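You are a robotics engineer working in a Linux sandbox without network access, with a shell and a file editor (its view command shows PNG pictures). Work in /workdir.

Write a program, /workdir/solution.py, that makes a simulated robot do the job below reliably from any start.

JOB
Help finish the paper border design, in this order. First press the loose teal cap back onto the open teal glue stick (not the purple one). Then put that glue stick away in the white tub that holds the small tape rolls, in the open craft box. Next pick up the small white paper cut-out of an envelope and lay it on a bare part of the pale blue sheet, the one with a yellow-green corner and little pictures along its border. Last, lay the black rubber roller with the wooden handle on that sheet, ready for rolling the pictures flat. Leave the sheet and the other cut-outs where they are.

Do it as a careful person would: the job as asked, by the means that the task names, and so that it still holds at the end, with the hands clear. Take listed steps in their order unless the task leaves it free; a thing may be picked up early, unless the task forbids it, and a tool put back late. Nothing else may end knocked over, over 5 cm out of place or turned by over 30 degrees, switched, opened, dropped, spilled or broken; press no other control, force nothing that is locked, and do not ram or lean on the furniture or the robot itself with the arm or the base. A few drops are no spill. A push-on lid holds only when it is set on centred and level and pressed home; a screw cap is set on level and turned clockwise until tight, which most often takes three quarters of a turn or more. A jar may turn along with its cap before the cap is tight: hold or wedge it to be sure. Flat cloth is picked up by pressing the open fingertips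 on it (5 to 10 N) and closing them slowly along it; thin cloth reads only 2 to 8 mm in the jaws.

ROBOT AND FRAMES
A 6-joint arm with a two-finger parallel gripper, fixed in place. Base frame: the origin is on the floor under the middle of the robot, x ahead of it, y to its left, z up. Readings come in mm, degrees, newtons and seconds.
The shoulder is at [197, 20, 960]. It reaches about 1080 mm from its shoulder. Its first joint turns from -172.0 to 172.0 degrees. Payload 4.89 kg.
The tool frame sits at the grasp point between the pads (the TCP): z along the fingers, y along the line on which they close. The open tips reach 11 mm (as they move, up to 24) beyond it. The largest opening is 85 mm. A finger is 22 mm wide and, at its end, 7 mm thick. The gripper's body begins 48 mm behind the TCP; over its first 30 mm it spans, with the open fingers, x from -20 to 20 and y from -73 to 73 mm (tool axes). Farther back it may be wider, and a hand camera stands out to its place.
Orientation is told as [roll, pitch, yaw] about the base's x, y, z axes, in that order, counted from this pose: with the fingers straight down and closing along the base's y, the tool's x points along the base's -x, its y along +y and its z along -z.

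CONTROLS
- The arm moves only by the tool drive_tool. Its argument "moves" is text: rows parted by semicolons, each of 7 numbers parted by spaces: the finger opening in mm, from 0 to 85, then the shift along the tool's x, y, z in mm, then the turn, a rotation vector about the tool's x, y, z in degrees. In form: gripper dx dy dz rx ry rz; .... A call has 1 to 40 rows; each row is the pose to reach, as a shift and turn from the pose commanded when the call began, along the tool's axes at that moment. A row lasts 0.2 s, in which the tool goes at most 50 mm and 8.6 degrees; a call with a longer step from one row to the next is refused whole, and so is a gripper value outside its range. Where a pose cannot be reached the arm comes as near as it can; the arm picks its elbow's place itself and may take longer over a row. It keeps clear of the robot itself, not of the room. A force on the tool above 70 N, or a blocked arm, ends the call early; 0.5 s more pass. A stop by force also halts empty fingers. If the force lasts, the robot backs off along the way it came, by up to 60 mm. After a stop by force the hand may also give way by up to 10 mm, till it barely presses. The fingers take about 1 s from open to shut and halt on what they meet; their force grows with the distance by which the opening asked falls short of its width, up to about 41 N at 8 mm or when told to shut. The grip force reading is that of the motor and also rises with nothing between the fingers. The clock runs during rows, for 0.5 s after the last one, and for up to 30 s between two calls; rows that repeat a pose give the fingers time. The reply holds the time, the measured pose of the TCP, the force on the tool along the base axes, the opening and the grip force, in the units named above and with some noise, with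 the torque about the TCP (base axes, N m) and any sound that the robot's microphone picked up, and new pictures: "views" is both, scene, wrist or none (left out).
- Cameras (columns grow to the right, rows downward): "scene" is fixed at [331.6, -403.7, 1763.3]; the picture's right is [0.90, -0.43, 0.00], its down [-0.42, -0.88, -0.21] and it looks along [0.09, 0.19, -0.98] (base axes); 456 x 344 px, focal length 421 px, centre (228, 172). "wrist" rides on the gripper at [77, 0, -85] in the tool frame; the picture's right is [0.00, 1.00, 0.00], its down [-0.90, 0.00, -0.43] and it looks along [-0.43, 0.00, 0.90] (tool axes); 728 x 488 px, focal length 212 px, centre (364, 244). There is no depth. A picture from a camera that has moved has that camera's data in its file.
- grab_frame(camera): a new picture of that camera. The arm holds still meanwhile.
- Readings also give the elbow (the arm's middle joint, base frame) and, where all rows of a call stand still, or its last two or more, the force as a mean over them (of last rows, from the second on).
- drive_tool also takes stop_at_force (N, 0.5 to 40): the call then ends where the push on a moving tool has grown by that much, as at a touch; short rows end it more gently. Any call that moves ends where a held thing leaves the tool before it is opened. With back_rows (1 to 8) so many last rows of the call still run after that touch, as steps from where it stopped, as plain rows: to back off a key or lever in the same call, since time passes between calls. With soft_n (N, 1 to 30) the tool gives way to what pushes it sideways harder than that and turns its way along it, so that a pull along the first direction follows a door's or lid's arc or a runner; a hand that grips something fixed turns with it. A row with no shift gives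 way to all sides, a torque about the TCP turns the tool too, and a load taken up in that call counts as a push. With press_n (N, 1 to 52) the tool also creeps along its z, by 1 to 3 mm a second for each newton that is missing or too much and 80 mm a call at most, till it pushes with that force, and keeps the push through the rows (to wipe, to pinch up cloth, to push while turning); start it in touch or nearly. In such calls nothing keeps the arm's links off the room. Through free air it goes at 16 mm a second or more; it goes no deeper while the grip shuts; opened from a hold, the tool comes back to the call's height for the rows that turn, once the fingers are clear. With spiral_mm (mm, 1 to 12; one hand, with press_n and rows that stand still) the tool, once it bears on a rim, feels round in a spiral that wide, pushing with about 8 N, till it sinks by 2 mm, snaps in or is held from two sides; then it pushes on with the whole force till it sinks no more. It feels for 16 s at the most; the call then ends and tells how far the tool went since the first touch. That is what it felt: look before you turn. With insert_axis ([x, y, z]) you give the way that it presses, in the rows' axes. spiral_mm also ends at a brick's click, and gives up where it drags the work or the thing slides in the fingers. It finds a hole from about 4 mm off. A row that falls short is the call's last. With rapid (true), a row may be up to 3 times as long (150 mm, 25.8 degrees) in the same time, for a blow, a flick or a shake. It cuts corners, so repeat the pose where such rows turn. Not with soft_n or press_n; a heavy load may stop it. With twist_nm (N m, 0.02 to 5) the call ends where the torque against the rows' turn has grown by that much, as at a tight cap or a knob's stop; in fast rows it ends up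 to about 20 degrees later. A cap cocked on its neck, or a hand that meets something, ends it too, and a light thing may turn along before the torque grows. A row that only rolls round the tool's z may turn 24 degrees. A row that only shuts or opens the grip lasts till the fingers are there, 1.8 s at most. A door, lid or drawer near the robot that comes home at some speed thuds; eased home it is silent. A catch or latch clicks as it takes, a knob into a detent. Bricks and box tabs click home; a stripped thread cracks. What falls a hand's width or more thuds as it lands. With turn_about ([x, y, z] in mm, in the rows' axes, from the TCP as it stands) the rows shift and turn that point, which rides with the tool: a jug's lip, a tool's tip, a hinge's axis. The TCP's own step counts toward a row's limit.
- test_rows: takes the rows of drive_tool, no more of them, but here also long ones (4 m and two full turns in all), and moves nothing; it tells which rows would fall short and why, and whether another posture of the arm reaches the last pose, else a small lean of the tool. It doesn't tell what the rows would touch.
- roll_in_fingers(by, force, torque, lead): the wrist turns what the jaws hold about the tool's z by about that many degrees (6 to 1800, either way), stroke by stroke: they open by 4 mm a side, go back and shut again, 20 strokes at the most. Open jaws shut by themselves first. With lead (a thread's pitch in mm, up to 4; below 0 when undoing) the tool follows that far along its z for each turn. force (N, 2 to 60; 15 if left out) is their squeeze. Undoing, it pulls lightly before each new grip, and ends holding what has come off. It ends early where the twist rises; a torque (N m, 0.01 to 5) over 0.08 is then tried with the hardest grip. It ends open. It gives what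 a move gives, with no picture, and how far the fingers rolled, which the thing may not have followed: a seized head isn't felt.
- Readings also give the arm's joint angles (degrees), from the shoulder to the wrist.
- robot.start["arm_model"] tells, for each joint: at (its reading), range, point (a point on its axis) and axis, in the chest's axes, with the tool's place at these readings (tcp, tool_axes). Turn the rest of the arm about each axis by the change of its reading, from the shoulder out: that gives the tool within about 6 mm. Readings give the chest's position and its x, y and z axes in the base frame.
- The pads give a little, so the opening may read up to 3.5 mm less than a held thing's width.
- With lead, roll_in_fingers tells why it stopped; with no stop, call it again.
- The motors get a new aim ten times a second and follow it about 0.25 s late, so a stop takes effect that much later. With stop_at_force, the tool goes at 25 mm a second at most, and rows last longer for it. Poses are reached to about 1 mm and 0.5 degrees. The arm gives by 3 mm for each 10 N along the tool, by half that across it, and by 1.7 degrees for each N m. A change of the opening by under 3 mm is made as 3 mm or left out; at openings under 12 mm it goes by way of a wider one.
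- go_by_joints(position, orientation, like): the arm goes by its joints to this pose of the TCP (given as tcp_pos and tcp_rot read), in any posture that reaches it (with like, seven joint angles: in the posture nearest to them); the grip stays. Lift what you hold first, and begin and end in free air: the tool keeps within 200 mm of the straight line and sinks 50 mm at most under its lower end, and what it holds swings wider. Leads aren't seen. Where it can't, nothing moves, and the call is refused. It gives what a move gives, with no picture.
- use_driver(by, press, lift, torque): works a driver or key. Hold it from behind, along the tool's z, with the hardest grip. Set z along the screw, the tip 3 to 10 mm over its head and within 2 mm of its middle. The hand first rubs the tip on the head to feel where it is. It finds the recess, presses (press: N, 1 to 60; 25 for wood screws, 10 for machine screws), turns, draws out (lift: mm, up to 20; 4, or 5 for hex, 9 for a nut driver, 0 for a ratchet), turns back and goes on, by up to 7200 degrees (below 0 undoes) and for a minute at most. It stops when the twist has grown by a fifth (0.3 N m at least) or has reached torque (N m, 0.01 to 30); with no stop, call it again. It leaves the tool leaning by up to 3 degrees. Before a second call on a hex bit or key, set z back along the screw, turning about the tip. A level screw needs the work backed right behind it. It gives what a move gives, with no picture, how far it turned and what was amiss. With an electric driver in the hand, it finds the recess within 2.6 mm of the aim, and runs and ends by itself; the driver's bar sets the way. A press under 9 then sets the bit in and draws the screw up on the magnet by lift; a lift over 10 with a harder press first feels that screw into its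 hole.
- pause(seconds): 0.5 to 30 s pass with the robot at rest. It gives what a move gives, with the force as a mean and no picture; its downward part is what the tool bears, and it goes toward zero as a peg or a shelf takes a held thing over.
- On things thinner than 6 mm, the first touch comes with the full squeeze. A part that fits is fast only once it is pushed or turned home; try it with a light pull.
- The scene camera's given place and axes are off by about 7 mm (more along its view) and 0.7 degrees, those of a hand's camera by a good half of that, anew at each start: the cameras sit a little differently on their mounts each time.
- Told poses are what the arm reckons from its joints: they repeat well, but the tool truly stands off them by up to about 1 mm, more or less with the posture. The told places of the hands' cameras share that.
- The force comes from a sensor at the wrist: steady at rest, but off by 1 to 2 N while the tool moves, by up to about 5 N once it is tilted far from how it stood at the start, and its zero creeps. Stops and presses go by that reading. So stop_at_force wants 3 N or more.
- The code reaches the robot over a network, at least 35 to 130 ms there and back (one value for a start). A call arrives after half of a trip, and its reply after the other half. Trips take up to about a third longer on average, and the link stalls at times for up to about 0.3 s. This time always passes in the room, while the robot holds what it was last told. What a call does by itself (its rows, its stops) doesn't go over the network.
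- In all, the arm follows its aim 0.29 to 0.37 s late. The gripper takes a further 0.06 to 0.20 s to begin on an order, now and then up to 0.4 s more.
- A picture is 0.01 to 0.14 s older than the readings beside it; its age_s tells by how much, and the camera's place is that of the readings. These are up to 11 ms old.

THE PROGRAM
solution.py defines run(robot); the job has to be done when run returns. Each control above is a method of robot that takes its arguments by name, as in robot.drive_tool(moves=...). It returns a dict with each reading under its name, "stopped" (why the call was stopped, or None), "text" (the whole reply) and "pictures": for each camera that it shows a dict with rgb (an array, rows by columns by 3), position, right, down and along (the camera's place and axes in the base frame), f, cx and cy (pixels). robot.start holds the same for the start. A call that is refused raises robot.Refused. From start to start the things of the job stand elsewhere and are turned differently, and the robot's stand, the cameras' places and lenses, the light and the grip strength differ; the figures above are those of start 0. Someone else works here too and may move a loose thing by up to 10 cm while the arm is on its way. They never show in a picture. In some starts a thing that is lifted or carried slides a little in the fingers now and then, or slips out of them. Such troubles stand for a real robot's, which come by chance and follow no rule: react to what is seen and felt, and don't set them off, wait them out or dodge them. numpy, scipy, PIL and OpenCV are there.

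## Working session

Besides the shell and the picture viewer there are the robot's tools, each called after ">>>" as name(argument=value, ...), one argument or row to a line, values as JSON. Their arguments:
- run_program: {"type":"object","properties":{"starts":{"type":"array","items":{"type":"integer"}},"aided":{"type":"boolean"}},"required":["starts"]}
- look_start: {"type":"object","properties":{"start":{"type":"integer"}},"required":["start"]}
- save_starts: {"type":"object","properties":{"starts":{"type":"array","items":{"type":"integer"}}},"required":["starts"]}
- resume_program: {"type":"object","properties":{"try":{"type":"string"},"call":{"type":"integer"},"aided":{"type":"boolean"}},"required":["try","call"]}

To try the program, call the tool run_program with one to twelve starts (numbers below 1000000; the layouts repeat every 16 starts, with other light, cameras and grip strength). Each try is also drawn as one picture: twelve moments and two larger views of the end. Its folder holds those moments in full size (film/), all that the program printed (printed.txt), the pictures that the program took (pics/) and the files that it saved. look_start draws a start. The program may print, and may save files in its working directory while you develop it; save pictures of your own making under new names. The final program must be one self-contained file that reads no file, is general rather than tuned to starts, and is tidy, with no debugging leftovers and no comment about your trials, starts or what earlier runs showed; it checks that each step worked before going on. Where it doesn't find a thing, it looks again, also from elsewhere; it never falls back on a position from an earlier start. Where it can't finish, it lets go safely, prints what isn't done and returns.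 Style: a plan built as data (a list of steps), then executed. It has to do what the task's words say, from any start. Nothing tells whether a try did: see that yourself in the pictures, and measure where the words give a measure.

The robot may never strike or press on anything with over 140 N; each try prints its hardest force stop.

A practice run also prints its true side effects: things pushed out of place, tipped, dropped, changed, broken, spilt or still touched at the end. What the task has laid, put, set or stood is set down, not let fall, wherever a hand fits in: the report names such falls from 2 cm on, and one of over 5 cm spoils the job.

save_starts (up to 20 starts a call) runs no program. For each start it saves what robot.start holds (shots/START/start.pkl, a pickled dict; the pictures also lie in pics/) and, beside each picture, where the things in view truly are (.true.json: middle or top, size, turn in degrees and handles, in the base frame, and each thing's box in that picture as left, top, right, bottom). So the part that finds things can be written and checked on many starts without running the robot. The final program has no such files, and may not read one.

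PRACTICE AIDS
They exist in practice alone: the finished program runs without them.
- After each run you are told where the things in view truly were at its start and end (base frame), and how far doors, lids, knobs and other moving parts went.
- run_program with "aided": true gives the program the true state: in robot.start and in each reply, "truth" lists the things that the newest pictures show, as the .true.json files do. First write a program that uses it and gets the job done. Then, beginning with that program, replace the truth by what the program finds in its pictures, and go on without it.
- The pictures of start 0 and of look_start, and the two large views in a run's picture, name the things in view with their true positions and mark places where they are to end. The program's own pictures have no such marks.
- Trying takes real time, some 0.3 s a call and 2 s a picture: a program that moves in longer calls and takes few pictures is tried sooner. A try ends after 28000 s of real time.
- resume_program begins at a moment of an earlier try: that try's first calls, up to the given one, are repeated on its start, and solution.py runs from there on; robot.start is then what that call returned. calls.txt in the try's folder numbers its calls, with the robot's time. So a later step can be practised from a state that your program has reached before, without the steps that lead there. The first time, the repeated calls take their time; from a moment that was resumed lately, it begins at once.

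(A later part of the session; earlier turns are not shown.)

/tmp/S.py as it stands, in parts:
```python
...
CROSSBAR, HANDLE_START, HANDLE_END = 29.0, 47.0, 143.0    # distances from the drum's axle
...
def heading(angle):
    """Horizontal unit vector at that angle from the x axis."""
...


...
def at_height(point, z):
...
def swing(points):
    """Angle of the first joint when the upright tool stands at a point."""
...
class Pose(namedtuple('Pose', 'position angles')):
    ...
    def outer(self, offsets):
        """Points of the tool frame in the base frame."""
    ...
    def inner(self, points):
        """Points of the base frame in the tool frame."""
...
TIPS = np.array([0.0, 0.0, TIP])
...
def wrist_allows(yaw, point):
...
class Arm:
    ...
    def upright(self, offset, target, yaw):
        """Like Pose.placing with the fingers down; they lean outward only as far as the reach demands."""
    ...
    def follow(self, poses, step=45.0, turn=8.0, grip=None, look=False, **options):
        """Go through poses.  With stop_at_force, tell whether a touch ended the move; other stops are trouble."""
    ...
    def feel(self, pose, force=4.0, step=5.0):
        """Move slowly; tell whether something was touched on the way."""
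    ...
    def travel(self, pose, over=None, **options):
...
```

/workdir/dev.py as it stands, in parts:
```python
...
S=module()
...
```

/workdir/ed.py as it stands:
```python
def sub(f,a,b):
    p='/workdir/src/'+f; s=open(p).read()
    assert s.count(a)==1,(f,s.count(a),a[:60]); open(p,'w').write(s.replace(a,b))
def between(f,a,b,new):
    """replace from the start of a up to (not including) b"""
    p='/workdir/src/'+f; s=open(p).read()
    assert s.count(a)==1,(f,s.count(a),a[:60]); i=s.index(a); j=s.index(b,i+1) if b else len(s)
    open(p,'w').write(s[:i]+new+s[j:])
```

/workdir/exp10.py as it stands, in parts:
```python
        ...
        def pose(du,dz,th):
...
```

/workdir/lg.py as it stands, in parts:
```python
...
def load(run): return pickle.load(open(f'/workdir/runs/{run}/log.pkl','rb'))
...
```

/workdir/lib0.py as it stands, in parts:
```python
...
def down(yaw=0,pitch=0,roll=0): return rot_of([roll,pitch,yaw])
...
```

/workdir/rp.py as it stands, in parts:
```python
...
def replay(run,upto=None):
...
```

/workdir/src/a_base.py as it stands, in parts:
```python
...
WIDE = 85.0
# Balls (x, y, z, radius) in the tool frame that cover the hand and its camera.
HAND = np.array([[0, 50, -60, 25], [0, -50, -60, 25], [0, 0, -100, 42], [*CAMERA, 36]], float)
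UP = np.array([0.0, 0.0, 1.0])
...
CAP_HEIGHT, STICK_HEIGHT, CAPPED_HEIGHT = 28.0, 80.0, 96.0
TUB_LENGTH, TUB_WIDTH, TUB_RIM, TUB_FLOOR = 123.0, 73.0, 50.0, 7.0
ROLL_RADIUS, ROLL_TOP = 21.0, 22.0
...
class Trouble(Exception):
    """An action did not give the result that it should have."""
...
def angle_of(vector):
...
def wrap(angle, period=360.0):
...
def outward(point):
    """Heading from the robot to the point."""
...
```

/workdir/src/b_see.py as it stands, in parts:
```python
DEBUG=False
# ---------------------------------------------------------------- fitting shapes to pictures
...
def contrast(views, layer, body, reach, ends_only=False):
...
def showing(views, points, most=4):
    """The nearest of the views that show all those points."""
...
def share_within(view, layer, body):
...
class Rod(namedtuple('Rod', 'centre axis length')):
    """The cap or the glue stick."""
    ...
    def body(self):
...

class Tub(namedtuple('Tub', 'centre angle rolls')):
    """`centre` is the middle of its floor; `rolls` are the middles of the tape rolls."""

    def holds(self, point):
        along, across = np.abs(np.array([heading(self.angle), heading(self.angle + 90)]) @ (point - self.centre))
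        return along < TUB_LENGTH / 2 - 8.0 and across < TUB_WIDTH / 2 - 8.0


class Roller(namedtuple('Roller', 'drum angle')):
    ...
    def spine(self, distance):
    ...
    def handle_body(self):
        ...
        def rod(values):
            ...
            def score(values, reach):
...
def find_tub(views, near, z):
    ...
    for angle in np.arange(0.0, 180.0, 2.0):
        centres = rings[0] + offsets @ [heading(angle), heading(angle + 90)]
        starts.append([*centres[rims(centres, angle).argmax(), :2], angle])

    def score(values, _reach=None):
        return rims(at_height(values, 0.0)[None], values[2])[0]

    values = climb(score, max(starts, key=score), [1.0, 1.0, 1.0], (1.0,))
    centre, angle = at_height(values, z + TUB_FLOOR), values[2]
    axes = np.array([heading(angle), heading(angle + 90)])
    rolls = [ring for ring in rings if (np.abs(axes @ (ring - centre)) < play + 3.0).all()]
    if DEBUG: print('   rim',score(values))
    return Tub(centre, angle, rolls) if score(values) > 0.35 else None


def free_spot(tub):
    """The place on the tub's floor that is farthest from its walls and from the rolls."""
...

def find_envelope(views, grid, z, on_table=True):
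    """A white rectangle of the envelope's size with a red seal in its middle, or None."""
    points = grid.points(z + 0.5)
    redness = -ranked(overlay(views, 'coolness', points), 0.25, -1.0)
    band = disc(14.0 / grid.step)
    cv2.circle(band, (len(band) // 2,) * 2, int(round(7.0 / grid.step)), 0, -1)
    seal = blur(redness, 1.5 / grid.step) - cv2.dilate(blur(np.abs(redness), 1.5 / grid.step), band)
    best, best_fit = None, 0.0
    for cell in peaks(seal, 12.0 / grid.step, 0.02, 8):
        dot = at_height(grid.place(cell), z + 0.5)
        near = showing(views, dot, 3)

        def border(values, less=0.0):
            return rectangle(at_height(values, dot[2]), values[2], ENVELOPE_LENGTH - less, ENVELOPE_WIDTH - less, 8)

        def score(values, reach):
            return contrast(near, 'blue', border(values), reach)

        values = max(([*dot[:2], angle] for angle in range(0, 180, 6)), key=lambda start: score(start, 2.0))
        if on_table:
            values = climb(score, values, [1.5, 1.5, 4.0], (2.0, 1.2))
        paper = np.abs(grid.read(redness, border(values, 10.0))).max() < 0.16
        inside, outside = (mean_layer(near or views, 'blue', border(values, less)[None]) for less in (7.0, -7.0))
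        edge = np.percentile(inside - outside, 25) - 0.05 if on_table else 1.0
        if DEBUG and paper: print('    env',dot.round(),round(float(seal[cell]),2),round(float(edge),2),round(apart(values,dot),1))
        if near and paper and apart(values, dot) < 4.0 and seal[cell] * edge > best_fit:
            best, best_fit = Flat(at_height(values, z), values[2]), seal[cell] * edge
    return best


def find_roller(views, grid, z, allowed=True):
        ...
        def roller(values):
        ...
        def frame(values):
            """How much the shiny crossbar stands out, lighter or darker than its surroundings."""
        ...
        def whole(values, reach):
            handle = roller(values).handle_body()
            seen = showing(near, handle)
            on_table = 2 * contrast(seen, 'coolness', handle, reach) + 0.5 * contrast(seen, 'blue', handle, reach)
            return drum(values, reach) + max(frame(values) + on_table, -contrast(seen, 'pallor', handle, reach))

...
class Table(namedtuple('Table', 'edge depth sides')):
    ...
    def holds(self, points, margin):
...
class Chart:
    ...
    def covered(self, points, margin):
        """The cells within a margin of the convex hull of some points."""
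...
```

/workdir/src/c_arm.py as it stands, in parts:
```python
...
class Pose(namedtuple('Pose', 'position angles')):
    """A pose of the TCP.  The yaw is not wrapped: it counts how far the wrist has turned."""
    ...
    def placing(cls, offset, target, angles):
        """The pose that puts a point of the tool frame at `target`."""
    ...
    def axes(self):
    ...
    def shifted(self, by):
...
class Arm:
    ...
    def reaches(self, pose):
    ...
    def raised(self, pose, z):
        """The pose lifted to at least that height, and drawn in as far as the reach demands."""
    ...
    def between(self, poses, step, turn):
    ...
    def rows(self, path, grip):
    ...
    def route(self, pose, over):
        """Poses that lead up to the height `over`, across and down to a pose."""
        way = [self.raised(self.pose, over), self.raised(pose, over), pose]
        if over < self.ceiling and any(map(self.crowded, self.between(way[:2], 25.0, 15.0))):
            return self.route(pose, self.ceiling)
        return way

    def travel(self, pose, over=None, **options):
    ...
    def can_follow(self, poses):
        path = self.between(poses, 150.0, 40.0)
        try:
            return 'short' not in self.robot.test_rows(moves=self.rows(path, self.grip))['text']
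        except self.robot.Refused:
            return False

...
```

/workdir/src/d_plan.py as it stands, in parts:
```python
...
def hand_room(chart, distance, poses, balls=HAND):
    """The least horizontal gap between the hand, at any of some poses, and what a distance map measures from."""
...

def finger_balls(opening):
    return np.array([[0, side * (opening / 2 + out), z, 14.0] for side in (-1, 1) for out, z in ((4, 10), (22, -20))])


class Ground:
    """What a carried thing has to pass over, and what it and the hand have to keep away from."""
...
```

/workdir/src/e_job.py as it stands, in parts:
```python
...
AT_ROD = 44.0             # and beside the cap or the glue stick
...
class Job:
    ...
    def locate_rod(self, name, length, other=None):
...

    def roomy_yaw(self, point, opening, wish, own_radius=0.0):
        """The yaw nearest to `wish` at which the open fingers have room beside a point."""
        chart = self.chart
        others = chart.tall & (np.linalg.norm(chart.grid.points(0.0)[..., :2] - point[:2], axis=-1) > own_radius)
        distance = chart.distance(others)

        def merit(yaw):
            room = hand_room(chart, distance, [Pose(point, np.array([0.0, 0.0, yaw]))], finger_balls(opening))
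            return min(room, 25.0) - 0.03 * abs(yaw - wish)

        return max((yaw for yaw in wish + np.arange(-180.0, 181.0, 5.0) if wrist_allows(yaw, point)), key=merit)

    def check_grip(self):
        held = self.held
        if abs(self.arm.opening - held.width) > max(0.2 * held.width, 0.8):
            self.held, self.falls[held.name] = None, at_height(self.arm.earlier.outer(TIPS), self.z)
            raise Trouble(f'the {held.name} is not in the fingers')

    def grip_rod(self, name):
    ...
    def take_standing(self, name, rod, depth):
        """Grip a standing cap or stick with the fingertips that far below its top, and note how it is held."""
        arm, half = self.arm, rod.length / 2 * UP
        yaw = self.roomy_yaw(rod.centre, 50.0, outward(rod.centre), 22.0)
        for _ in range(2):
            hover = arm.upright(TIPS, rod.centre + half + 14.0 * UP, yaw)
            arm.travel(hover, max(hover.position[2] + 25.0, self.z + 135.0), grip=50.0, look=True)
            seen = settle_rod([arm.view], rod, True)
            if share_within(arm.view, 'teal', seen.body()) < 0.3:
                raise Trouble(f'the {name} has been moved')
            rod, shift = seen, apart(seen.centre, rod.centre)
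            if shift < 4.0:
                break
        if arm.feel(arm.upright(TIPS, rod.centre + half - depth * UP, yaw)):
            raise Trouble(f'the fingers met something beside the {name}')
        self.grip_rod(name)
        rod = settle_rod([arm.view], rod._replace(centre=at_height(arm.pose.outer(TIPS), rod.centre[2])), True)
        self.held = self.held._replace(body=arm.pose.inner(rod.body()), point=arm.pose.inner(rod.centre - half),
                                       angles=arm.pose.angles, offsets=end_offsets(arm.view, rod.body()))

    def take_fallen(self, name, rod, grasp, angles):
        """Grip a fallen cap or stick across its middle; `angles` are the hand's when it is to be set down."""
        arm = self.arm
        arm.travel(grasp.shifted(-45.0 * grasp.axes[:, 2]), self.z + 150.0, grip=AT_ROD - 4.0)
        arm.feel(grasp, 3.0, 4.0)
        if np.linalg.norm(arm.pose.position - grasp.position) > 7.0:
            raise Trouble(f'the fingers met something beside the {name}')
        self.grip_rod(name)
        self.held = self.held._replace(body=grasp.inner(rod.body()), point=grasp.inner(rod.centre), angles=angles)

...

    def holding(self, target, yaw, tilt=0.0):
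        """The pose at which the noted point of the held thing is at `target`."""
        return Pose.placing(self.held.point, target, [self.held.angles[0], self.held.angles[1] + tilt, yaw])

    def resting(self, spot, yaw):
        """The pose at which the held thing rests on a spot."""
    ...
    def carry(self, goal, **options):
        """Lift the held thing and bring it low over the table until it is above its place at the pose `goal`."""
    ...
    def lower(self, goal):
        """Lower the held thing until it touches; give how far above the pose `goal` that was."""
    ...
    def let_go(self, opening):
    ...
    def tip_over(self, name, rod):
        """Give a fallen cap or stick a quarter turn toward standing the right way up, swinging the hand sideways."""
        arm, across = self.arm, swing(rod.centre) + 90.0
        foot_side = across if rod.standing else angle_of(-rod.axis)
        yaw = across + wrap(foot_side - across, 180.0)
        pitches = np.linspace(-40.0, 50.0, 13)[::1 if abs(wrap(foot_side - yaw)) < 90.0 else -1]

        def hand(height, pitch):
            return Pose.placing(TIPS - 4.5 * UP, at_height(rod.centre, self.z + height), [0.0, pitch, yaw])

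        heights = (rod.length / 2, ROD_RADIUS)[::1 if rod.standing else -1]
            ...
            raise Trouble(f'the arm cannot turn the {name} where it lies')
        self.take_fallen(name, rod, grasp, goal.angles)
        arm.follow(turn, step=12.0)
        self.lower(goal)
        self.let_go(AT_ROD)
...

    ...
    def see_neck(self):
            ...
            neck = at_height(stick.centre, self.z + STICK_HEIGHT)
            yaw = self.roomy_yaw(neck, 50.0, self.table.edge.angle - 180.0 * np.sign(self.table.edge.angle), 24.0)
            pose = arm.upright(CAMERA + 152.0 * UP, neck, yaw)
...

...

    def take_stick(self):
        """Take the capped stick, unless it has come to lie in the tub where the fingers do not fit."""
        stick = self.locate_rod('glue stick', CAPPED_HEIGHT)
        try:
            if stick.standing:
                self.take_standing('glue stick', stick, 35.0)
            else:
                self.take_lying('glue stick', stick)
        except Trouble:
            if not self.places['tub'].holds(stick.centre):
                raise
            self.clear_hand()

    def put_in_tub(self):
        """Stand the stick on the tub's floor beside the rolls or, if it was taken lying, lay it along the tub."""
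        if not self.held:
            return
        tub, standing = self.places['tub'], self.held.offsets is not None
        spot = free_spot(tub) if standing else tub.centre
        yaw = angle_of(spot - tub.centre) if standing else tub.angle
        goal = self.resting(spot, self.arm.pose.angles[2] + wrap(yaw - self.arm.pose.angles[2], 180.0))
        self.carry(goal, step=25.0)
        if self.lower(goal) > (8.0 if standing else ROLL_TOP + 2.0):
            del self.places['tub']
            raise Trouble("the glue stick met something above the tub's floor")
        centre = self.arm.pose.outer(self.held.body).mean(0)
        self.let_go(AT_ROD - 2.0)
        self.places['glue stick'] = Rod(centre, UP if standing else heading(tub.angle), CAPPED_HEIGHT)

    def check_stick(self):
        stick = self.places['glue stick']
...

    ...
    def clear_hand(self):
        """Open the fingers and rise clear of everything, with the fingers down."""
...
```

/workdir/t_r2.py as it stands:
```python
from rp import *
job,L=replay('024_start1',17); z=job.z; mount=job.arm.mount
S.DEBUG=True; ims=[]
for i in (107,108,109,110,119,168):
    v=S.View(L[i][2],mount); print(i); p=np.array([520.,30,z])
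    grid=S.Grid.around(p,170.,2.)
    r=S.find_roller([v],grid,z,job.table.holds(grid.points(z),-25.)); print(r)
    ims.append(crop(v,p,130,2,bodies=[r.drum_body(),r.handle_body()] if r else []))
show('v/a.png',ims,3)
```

View /workdir/v/a.png

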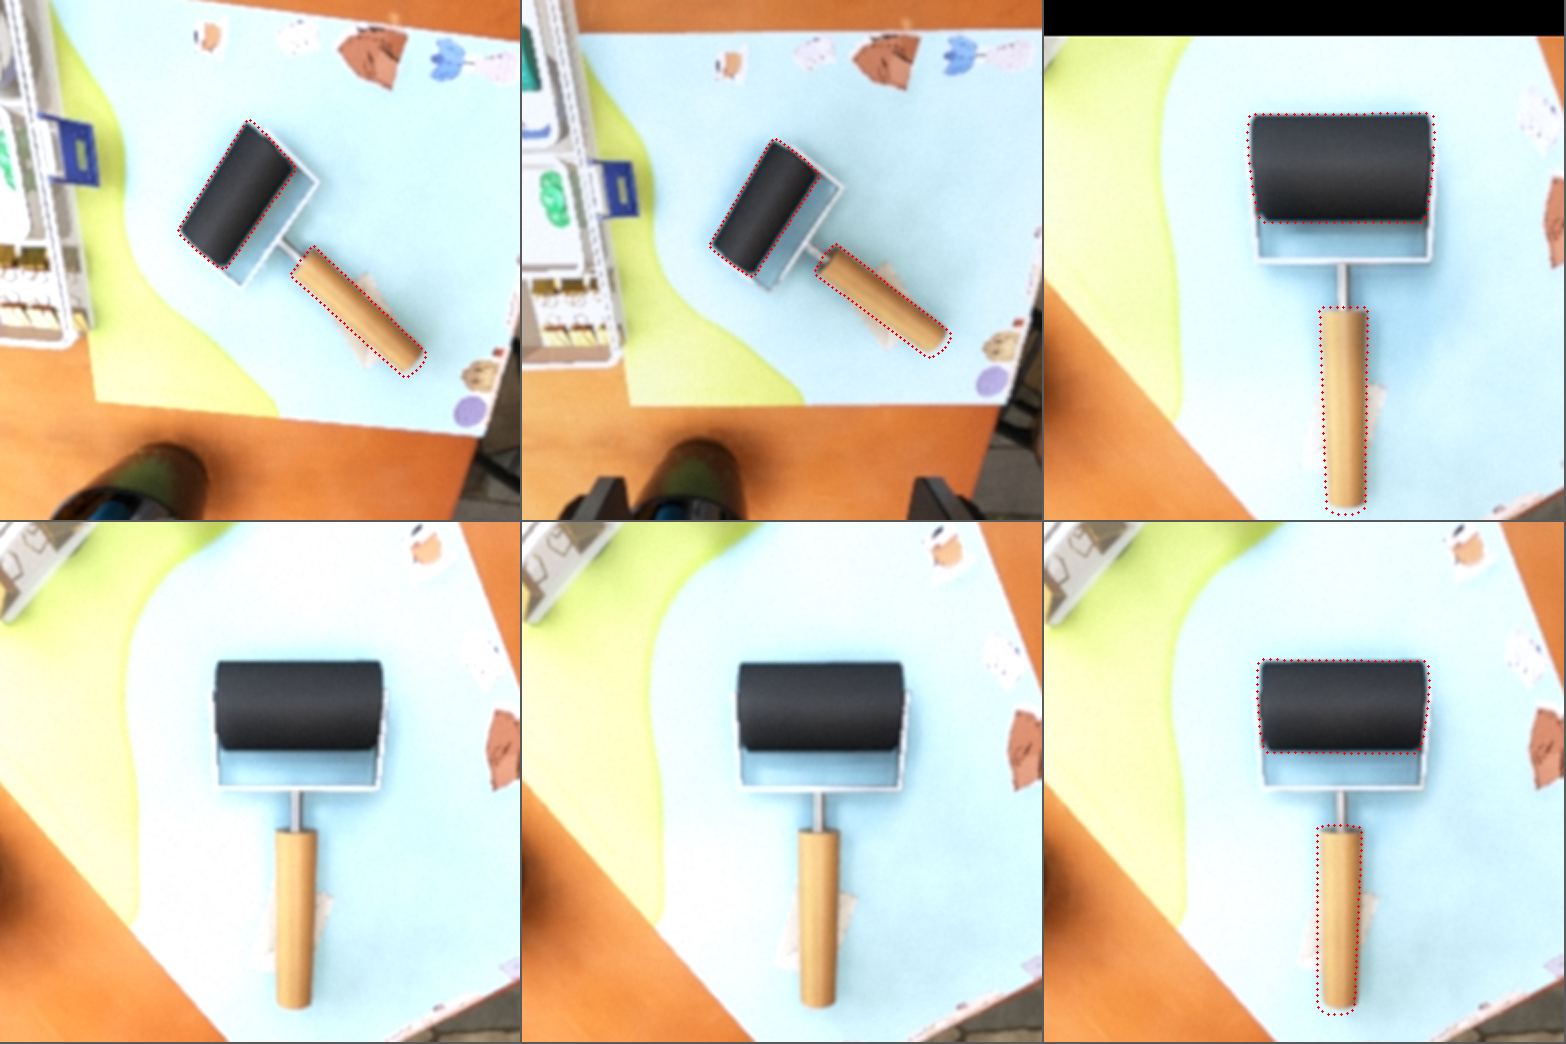

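```bash
cd /workdir && cat > e1.py <<'E'
from ed import *
sub('b_see.py','''            handle = roller(values).handle_body()
            seen = showing(near, handle)
''','''            handle, seen = roller(values).handle_body(), showing(near, roller(values).spine(HANDLE_START + 25.0))
''')
sub('b_see.py','''        handle = roller(values).handle_body()
        mark = max(frame(values), -contrast(showing(near, handle), 'pallor', handle, 2.5) - 0.1)
''','''        seen = showing(near, roller(values).spine(HANDLE_START + 25.0))
        mark = max(frame(values), -contrast(seen, 'pallor', roller(values).handle_body(), 2.5) - 0.1)
''')
sub('c_arm.py','''        way = [self.raised(self.pose, over), self.raised(pose, over), pose]
        if over < self.ceiling and any(map(self.crowded, self.between(way[:2], 25.0, 15.0))):
            return self.route(pose, self.ceiling)
        return way
''','''        way = [self.raised(self.pose, over), self.raised(pose, over)]
        path = self.between(way, 22.0, 8.0)
        if over < self.ceiling and any(map(self.crowded, path)):
            return self.route(pose, self.ceiling)
        return (way if all(map(self.reaches, path)) else [self.raised(step, 0.0) for step in path]) + [pose]
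''')
sub('c_arm.py','''        path = self.between(poses, 150.0, 40.0)
        try:
            return 'short' not in self.robot.test_rows(moves=self.rows(path, self.grip))['text']
''','''        path = self.between(poses, 150.0, 40.0)
        path = path[::-(-len(path) // 39)] + path[-1:]
        try:
            return 'short' not in self.robot.test_rows(moves=self.rows(path, self.grip))['text']
''')
E
python3 e1.py; python3 t_r2.py | grep -A1 '^1[01]\|Roller\|None' | grep -v '^--' | cut -c1-100; cat > t_tip.py <<'E'
from dev import *
class R: 
    start={'tcp_pos':[814.4,-465.7,863.6],'tcp_rot':[0,0,-26.3],'chest position':[0,0,960]}
arm=S.Arm(R); z=750; arm.ceiling=985
for r in (740,780,800,820,840,860):
    c=S.at_height(S.FIRST_AXIS,z)+r*S.heading(-26); yaw=S.swing(c)+90
    hand=lambda h,p:S.Pose.placing(S.TIPS-4.5*S.UP,S.at_height(c,z+h),[0,p,yaw])
    print(r,[[int(arm.reaches(hand(h,p))) for p in (-40,0,50)] for h in (13,30)],[int(arm.reaches(hand(13,p).shifted(-80*hand(13,p).axes[:,2]))) for p in (-40,50)],len(arm.route(hand(13,-40),z+150)),len(arm.route(hand(13,50),z+150)))
E
python3 t_tip.py
```

```text
107
    rol [491.  15.  58.] 0.07 0.53 0.376
Roller(drum=array([490.87217043,  14.72887721, 764.8       ]), angle=np.float64(57.791416671746845))
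108
    rol [491.  15.  58.] -0.01 0.46 0.321
Roller(drum=array([490.98153228,  14.68329444, 764.8       ]), angle=np.float64(57.83076583829647))
109
    rol [491.  15.  58.] 0.08 0.51 0.331
Roller(drum=array([490.52964289,  14.8419732 , 764.8       ]), angle=np.float64(57.873457572371066))
110
    rol [491.  15.  58.] -0.01 0.54 0.329
Roller(drum=array([491.08242324,  14.55179863, 764.8       ]), angle=np.float64(58.109585342700925))
119
    rol [491.  15.  58.] -0.0 0.52 0.326
Roller(drum=array([490.98738968,  15.15964803, 764.8       ]), angle=np.float64(58.071761694663024))
168
Roller(drum=array([491.03418384,  14.48345228, 764.8       ]), angle=np.float64(58.06459980737823))
740 [[1, 1, 1], [1, 1, 1]] [1, 1] 3 20
780 [[1, 1, 1], [1, 1, 1]] [1, 1] 3 20
800 [[1, 1, 1], [1, 1, 1]] [1, 1] 3 20
820 [[1, 1, 1], [1, 1, 1]] [1, 1] 3 20
840 [[1, 1, 1], [1, 1, 1]] [1, 0] 3 20
860 [[1, 1, 0], [1, 1, 0]] [1, 0] 3 20
```

```bash
cd /workdir && ls shots | head -3; python3 - <<'E'
import json,glob
f=sorted(glob.glob('shots/0/pics/*scene*.true.json')+glob.glob('shots/0/*/*.true.json'))[0]
t=json.load(open(f)); print(f, type(t), list(t.keys()) if isinstance(t,dict) else len(t))
th=t['things'] if isinstance(t,dict) else t
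for x in th:
    if any(k in x['name'] for k in ('goal','tape','glue')): print(x)
if isinstance(t,dict):
    for k in t:
        if k!='things': print(k,str(t[k])[:600])
E
```

```text
0
1
10
shots/0/pics/000_scene.true.json <class 'dict'> ['time_s', 'things']
{'name': 'glue stick', 'centre': [485.0, -355.0, 796.0], 'size': [25.0, 25.0, 68.0], 'yaw': -90.0, 'tilt': 0, 'foot_top_z': [762.0, 830.0], 'box': [269, 211, 282, 225]}
{'name': 'tape tub', 'centre': [483.0, -97.0, 777.0], 'size': [123.0, 73.0, 46.0], 'yaw': -86.0, 'tilt': 0, 'foot_top_z': [754.0, 800.0], 'box': [201, 95, 251, 153]}
{'name': 'glue stick cap', 'centre': [462.0, -405.0, 832.0], 'size': [26.0, 26.0, 28.0], 'yaw': -90.0, 'tilt': 0, 'foot_top_z': [818.0, 846.0], 'box': [272, 235, 285, 248]}
{'name': 'glue stick', 'centre': [462.0, -405.0, 796.0], 'size': [25.0, 25.0, 68.0], 'yaw': -90.0, 'tilt': 0, 'foot_top_z': [762.0, 830.0]}
{'name': 'glue stick paste', 'centre': [485.0, -355.0, 797.0], 'moves': 'slides', 'axis': [0.0, 0.0, 1.0], 'now': -0.0, 'shut_open': [0.0, 48.0], 'box': [273, 212, 282, 221]}
{'name': 'glue stick wheel', 'centre': [485.0, -355.0, 756.0], 'handles': [[485.0, -355.0, 756.0]], 'moves': 'turns', 'axis': [0.0, 0.0, 1.0], 'pivot': [485.0, -355.0, 750.0], 'now': -0.0, 'shut_open': [0.0, 2880.0]}
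time_s 0.0
```

```bash
cd /workdir && cp -r src src_024 && cat > e1.py <<'E'
from ed import *
between('e_job.py','    def roomy_yaw(','    def check_grip(','''    def roomy_yaw(self, point, wish, pitch=0.0):
        """The yaw nearest to `wish` at which the open fingers have room beside a cap or stick.

        A pitched hand leans across the arm: leaning along it would bring the forearm down onto the table.
        """
        chart = self.chart
        distance = chart.distance(chart.tall & ~chart.covered(point[None], 23.0))
        balls = np.vstack([FINGERS, HAND]) if pitch else FINGERS

        def merit(yaw):
            room = hand_room(chart, distance, [Pose.placing(TIPS * pitch / 90.0, point, [0.0, pitch, yaw])], balls)
            return min(room, 25.0) - 0.03 * abs(yaw - wish)

        return max((yaw for yaw in wish + np.arange(-270.0, 271.0, 5.0)
                    if wrist_allows(yaw, point) and pitch * abs(heading(yaw) @ heading(swing(point))) < 35.0), key=merit)

''')
sub('d_plan.py','''def finger_balls(opening):
    return np.array([[0, side * (opening / 2 + out), z, 14.0] for side in (-1, 1) for out, z in ((4, 10), (22, -20))])


''','')
sub('a_base.py','''# Balls (x, y, z, radius) in the tool frame that cover the hand and its camera.
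''','''# Balls (x, y, z, radius) in the tool frame that cover the half-open fingers, and the hand with its camera.
FINGERS = np.array([[0, 29, 10, 14], [0, -29, 10, 14], [0, 47, -20, 14], [0, -47, -20, 14]], float)
''')
sub('e_job.py',"self.roomy_yaw(rod.centre, 50.0, outward(rod.centre), 22.0)","self.roomy_yaw(rod.centre, outward(rod.centre))")
sub('e_job.py',"self.roomy_yaw(neck, 50.0, self.table.edge.angle - 180.0 * np.sign(self.table.edge.angle), 24.0)","self.roomy_yaw(neck, wrap(self.table.edge.angle + 180.0))")
between('e_job.py','    def take_fallen(','    def holding(','''    def take_across(self, name, rod, grasp, angles):
        """Grip a cap or stick across its middle; `angles` are the hand's when it is to be set down."""
        arm = self.arm
        arm.travel(grasp.shifted(-45.0 * grasp.axes[:, 2]), self.z + 150.0, grip=AT_ROD - 4.0, look=True)
        if DEBUG: print('   across',name,[round(share_within(arm.view,l,rod.body()),2) for l in ('teal','deep')])
        if share_within(arm.view, 'teal', rod.body()) < 0.08:
            raise Trouble(f'the {name} has been moved')
        arm.feel(grasp, 3.0, 4.0)
        if np.linalg.norm(arm.pose.position - grasp.position) > 7.0:
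            raise Trouble(f'the fingers met something beside the {name}')
        self.grip_rod(name)
        self.held = self.held._replace(body=grasp.inner(rod.body()), point=grasp.inner(rod.centre), angles=angles)

    def take_lying(self, name, rod):
        """Grip a lying or leaning cap or stick from above."""
        yaw = swing(rod.centre) + wrap(angle_of(rod.axis) - swing(rod.centre), 180.0)
        grasp = self.arm.upright(TIPS - 10.0 * UP, rod.centre, yaw)
        slope = np.degrees(np.arcsin(rod.axis[2])) * np.sign(rod.axis @ heading(yaw))
        self.take_across(name, rod, grasp, grasp.angles + [0.0, slope, 0.0])

    def take_aslant(self, name, rod):
        """Grip a standing stick from one side, draw it back and swing the hand over until the stick is level."""
        yaw = self.roomy_yaw(rod.centre, swing(rod.centre) + 90.0, 60.0)
        self.take_across(name, rod, Pose.placing(TIPS - 6.0 * UP, rod.centre, [0.0, 60.0, yaw]), [0.0, -30.0, yaw])
        spot = rod.centre + 50.0 * (heading(yaw) + UP)
        self.arm.follow([self.holding(rod.centre + 10.0 * UP, yaw, 90.0)]
                        + [self.holding(spot, yaw, tilt) for tilt in np.linspace(90.0, 0.0, 13)], step=18.0)
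        self.check_grip()

''')
sub('e_job.py',"self.take_fallen(name, rod, grasp, goal.angles)","self.take_across(name, rod, grasp, goal.angles)")
between('e_job.py','    def take_stick(self):','    def check_stick(','''    def take_stick(self):
        """Take the capped stick, unless it has come to lie in the tub where the fingers do not fit."""
        stick = self.locate_rod('glue stick', CAPPED_HEIGHT)
        try:
            (self.take_aslant if stick.standing else self.take_lying)('glue stick', stick)
        except Trouble:
            if self.held or not self.places['tub'].holds(stick.centre):
                raise
            self.places['glue stick'] = stick
            self.clear_hand()

    def put_in_tub(self):
        """Lay the stick along the tub, on the tape rolls."""
        if not self.held:
            return
        tub, yaw = self.places['tub'], self.arm.pose.angles[2]
        yaws = [yaw + wrap(tub.angle - yaw, 180.0) + turn for turn in (0.0, -180.0, 180.0)]
        goal = self.resting(tub.centre, next(yaw for yaw in yaws if wrist_allows(yaw, tub.centre)))
        self.carry(goal, step=25.0)
        if self.lower(goal) > ROLL_TOP + 2.0:
            del self.places['tub']
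            raise Trouble('the glue stick met something above the tape rolls')
        centre = self.arm.pose.outer(self.held.point)
        self.let_go(36.0)
        self.places['glue stick'] = Rod(centre, heading(tub.angle), CAPPED_HEIGHT)

''')
between('b_see.py',"class Tub(","    def holds(self, point):",'''class Tub(namedtuple('Tub', 'centre angle')):
    """`centre` is the middle of its floor."""

''')
between('b_see.py',"    centre, angle = at_height(values, z + TUB_FLOOR), values[2]","def find_envelope(",'''    if DEBUG: print('   rim',score(values))
    return Tub(at_height(values, z + TUB_FLOOR), values[2]) if score(values) > 0.35 else None


''')
E
python3 e1.py; grep -n "take_fallen\|finger_balls\|free_spot\|\.rolls" src/*.py; cat > t_yaw.py <<'E'
from rp import *
for run in ('023_start2','023_start5','024_start1','024_start3','024_start8'):
    job,L=replay(run,17); st=job.places['glue stick']; c=st.centre
    y=job.roomy_yaw(c,S.swing(c)+90,60.); print(run,c.round(),round(float(S.swing(c))),y,job.roomy_yaw(c,S.wrap(job.table.edge.angle+180)),job.roomy_yaw(c,S.outward(c)))
E
python3 t_yaw.py | grep -v Done; sed -i 's/^DEBUG=False$/DEBUG=False/' src/b_see.py; sed -i "s/if DEBUG: print('   across'/if DEBUG or 1: print('   across'/" src/e_job.py; python3 build.py
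```

```text
023_start2 [ 535. -455.  791.] -55 39.5520769663639 50.0 -98.7676923934535
023_start5 [ 436. -355.  790.] -58 51.6500463030906 65.0 -113.41307255669285
024_start1 [ 436. -405.  789.] -61 53.91157617163202 60.0 -107.13407263176738
024_start3 [ 536. -355.  790.] -50 50.29500976487346 60.0 -111.72734680564994
024_start8 [ 485. -405.  789.] -57 43.29769233625855 54.75 -118.58119555612464
2024 lines
```

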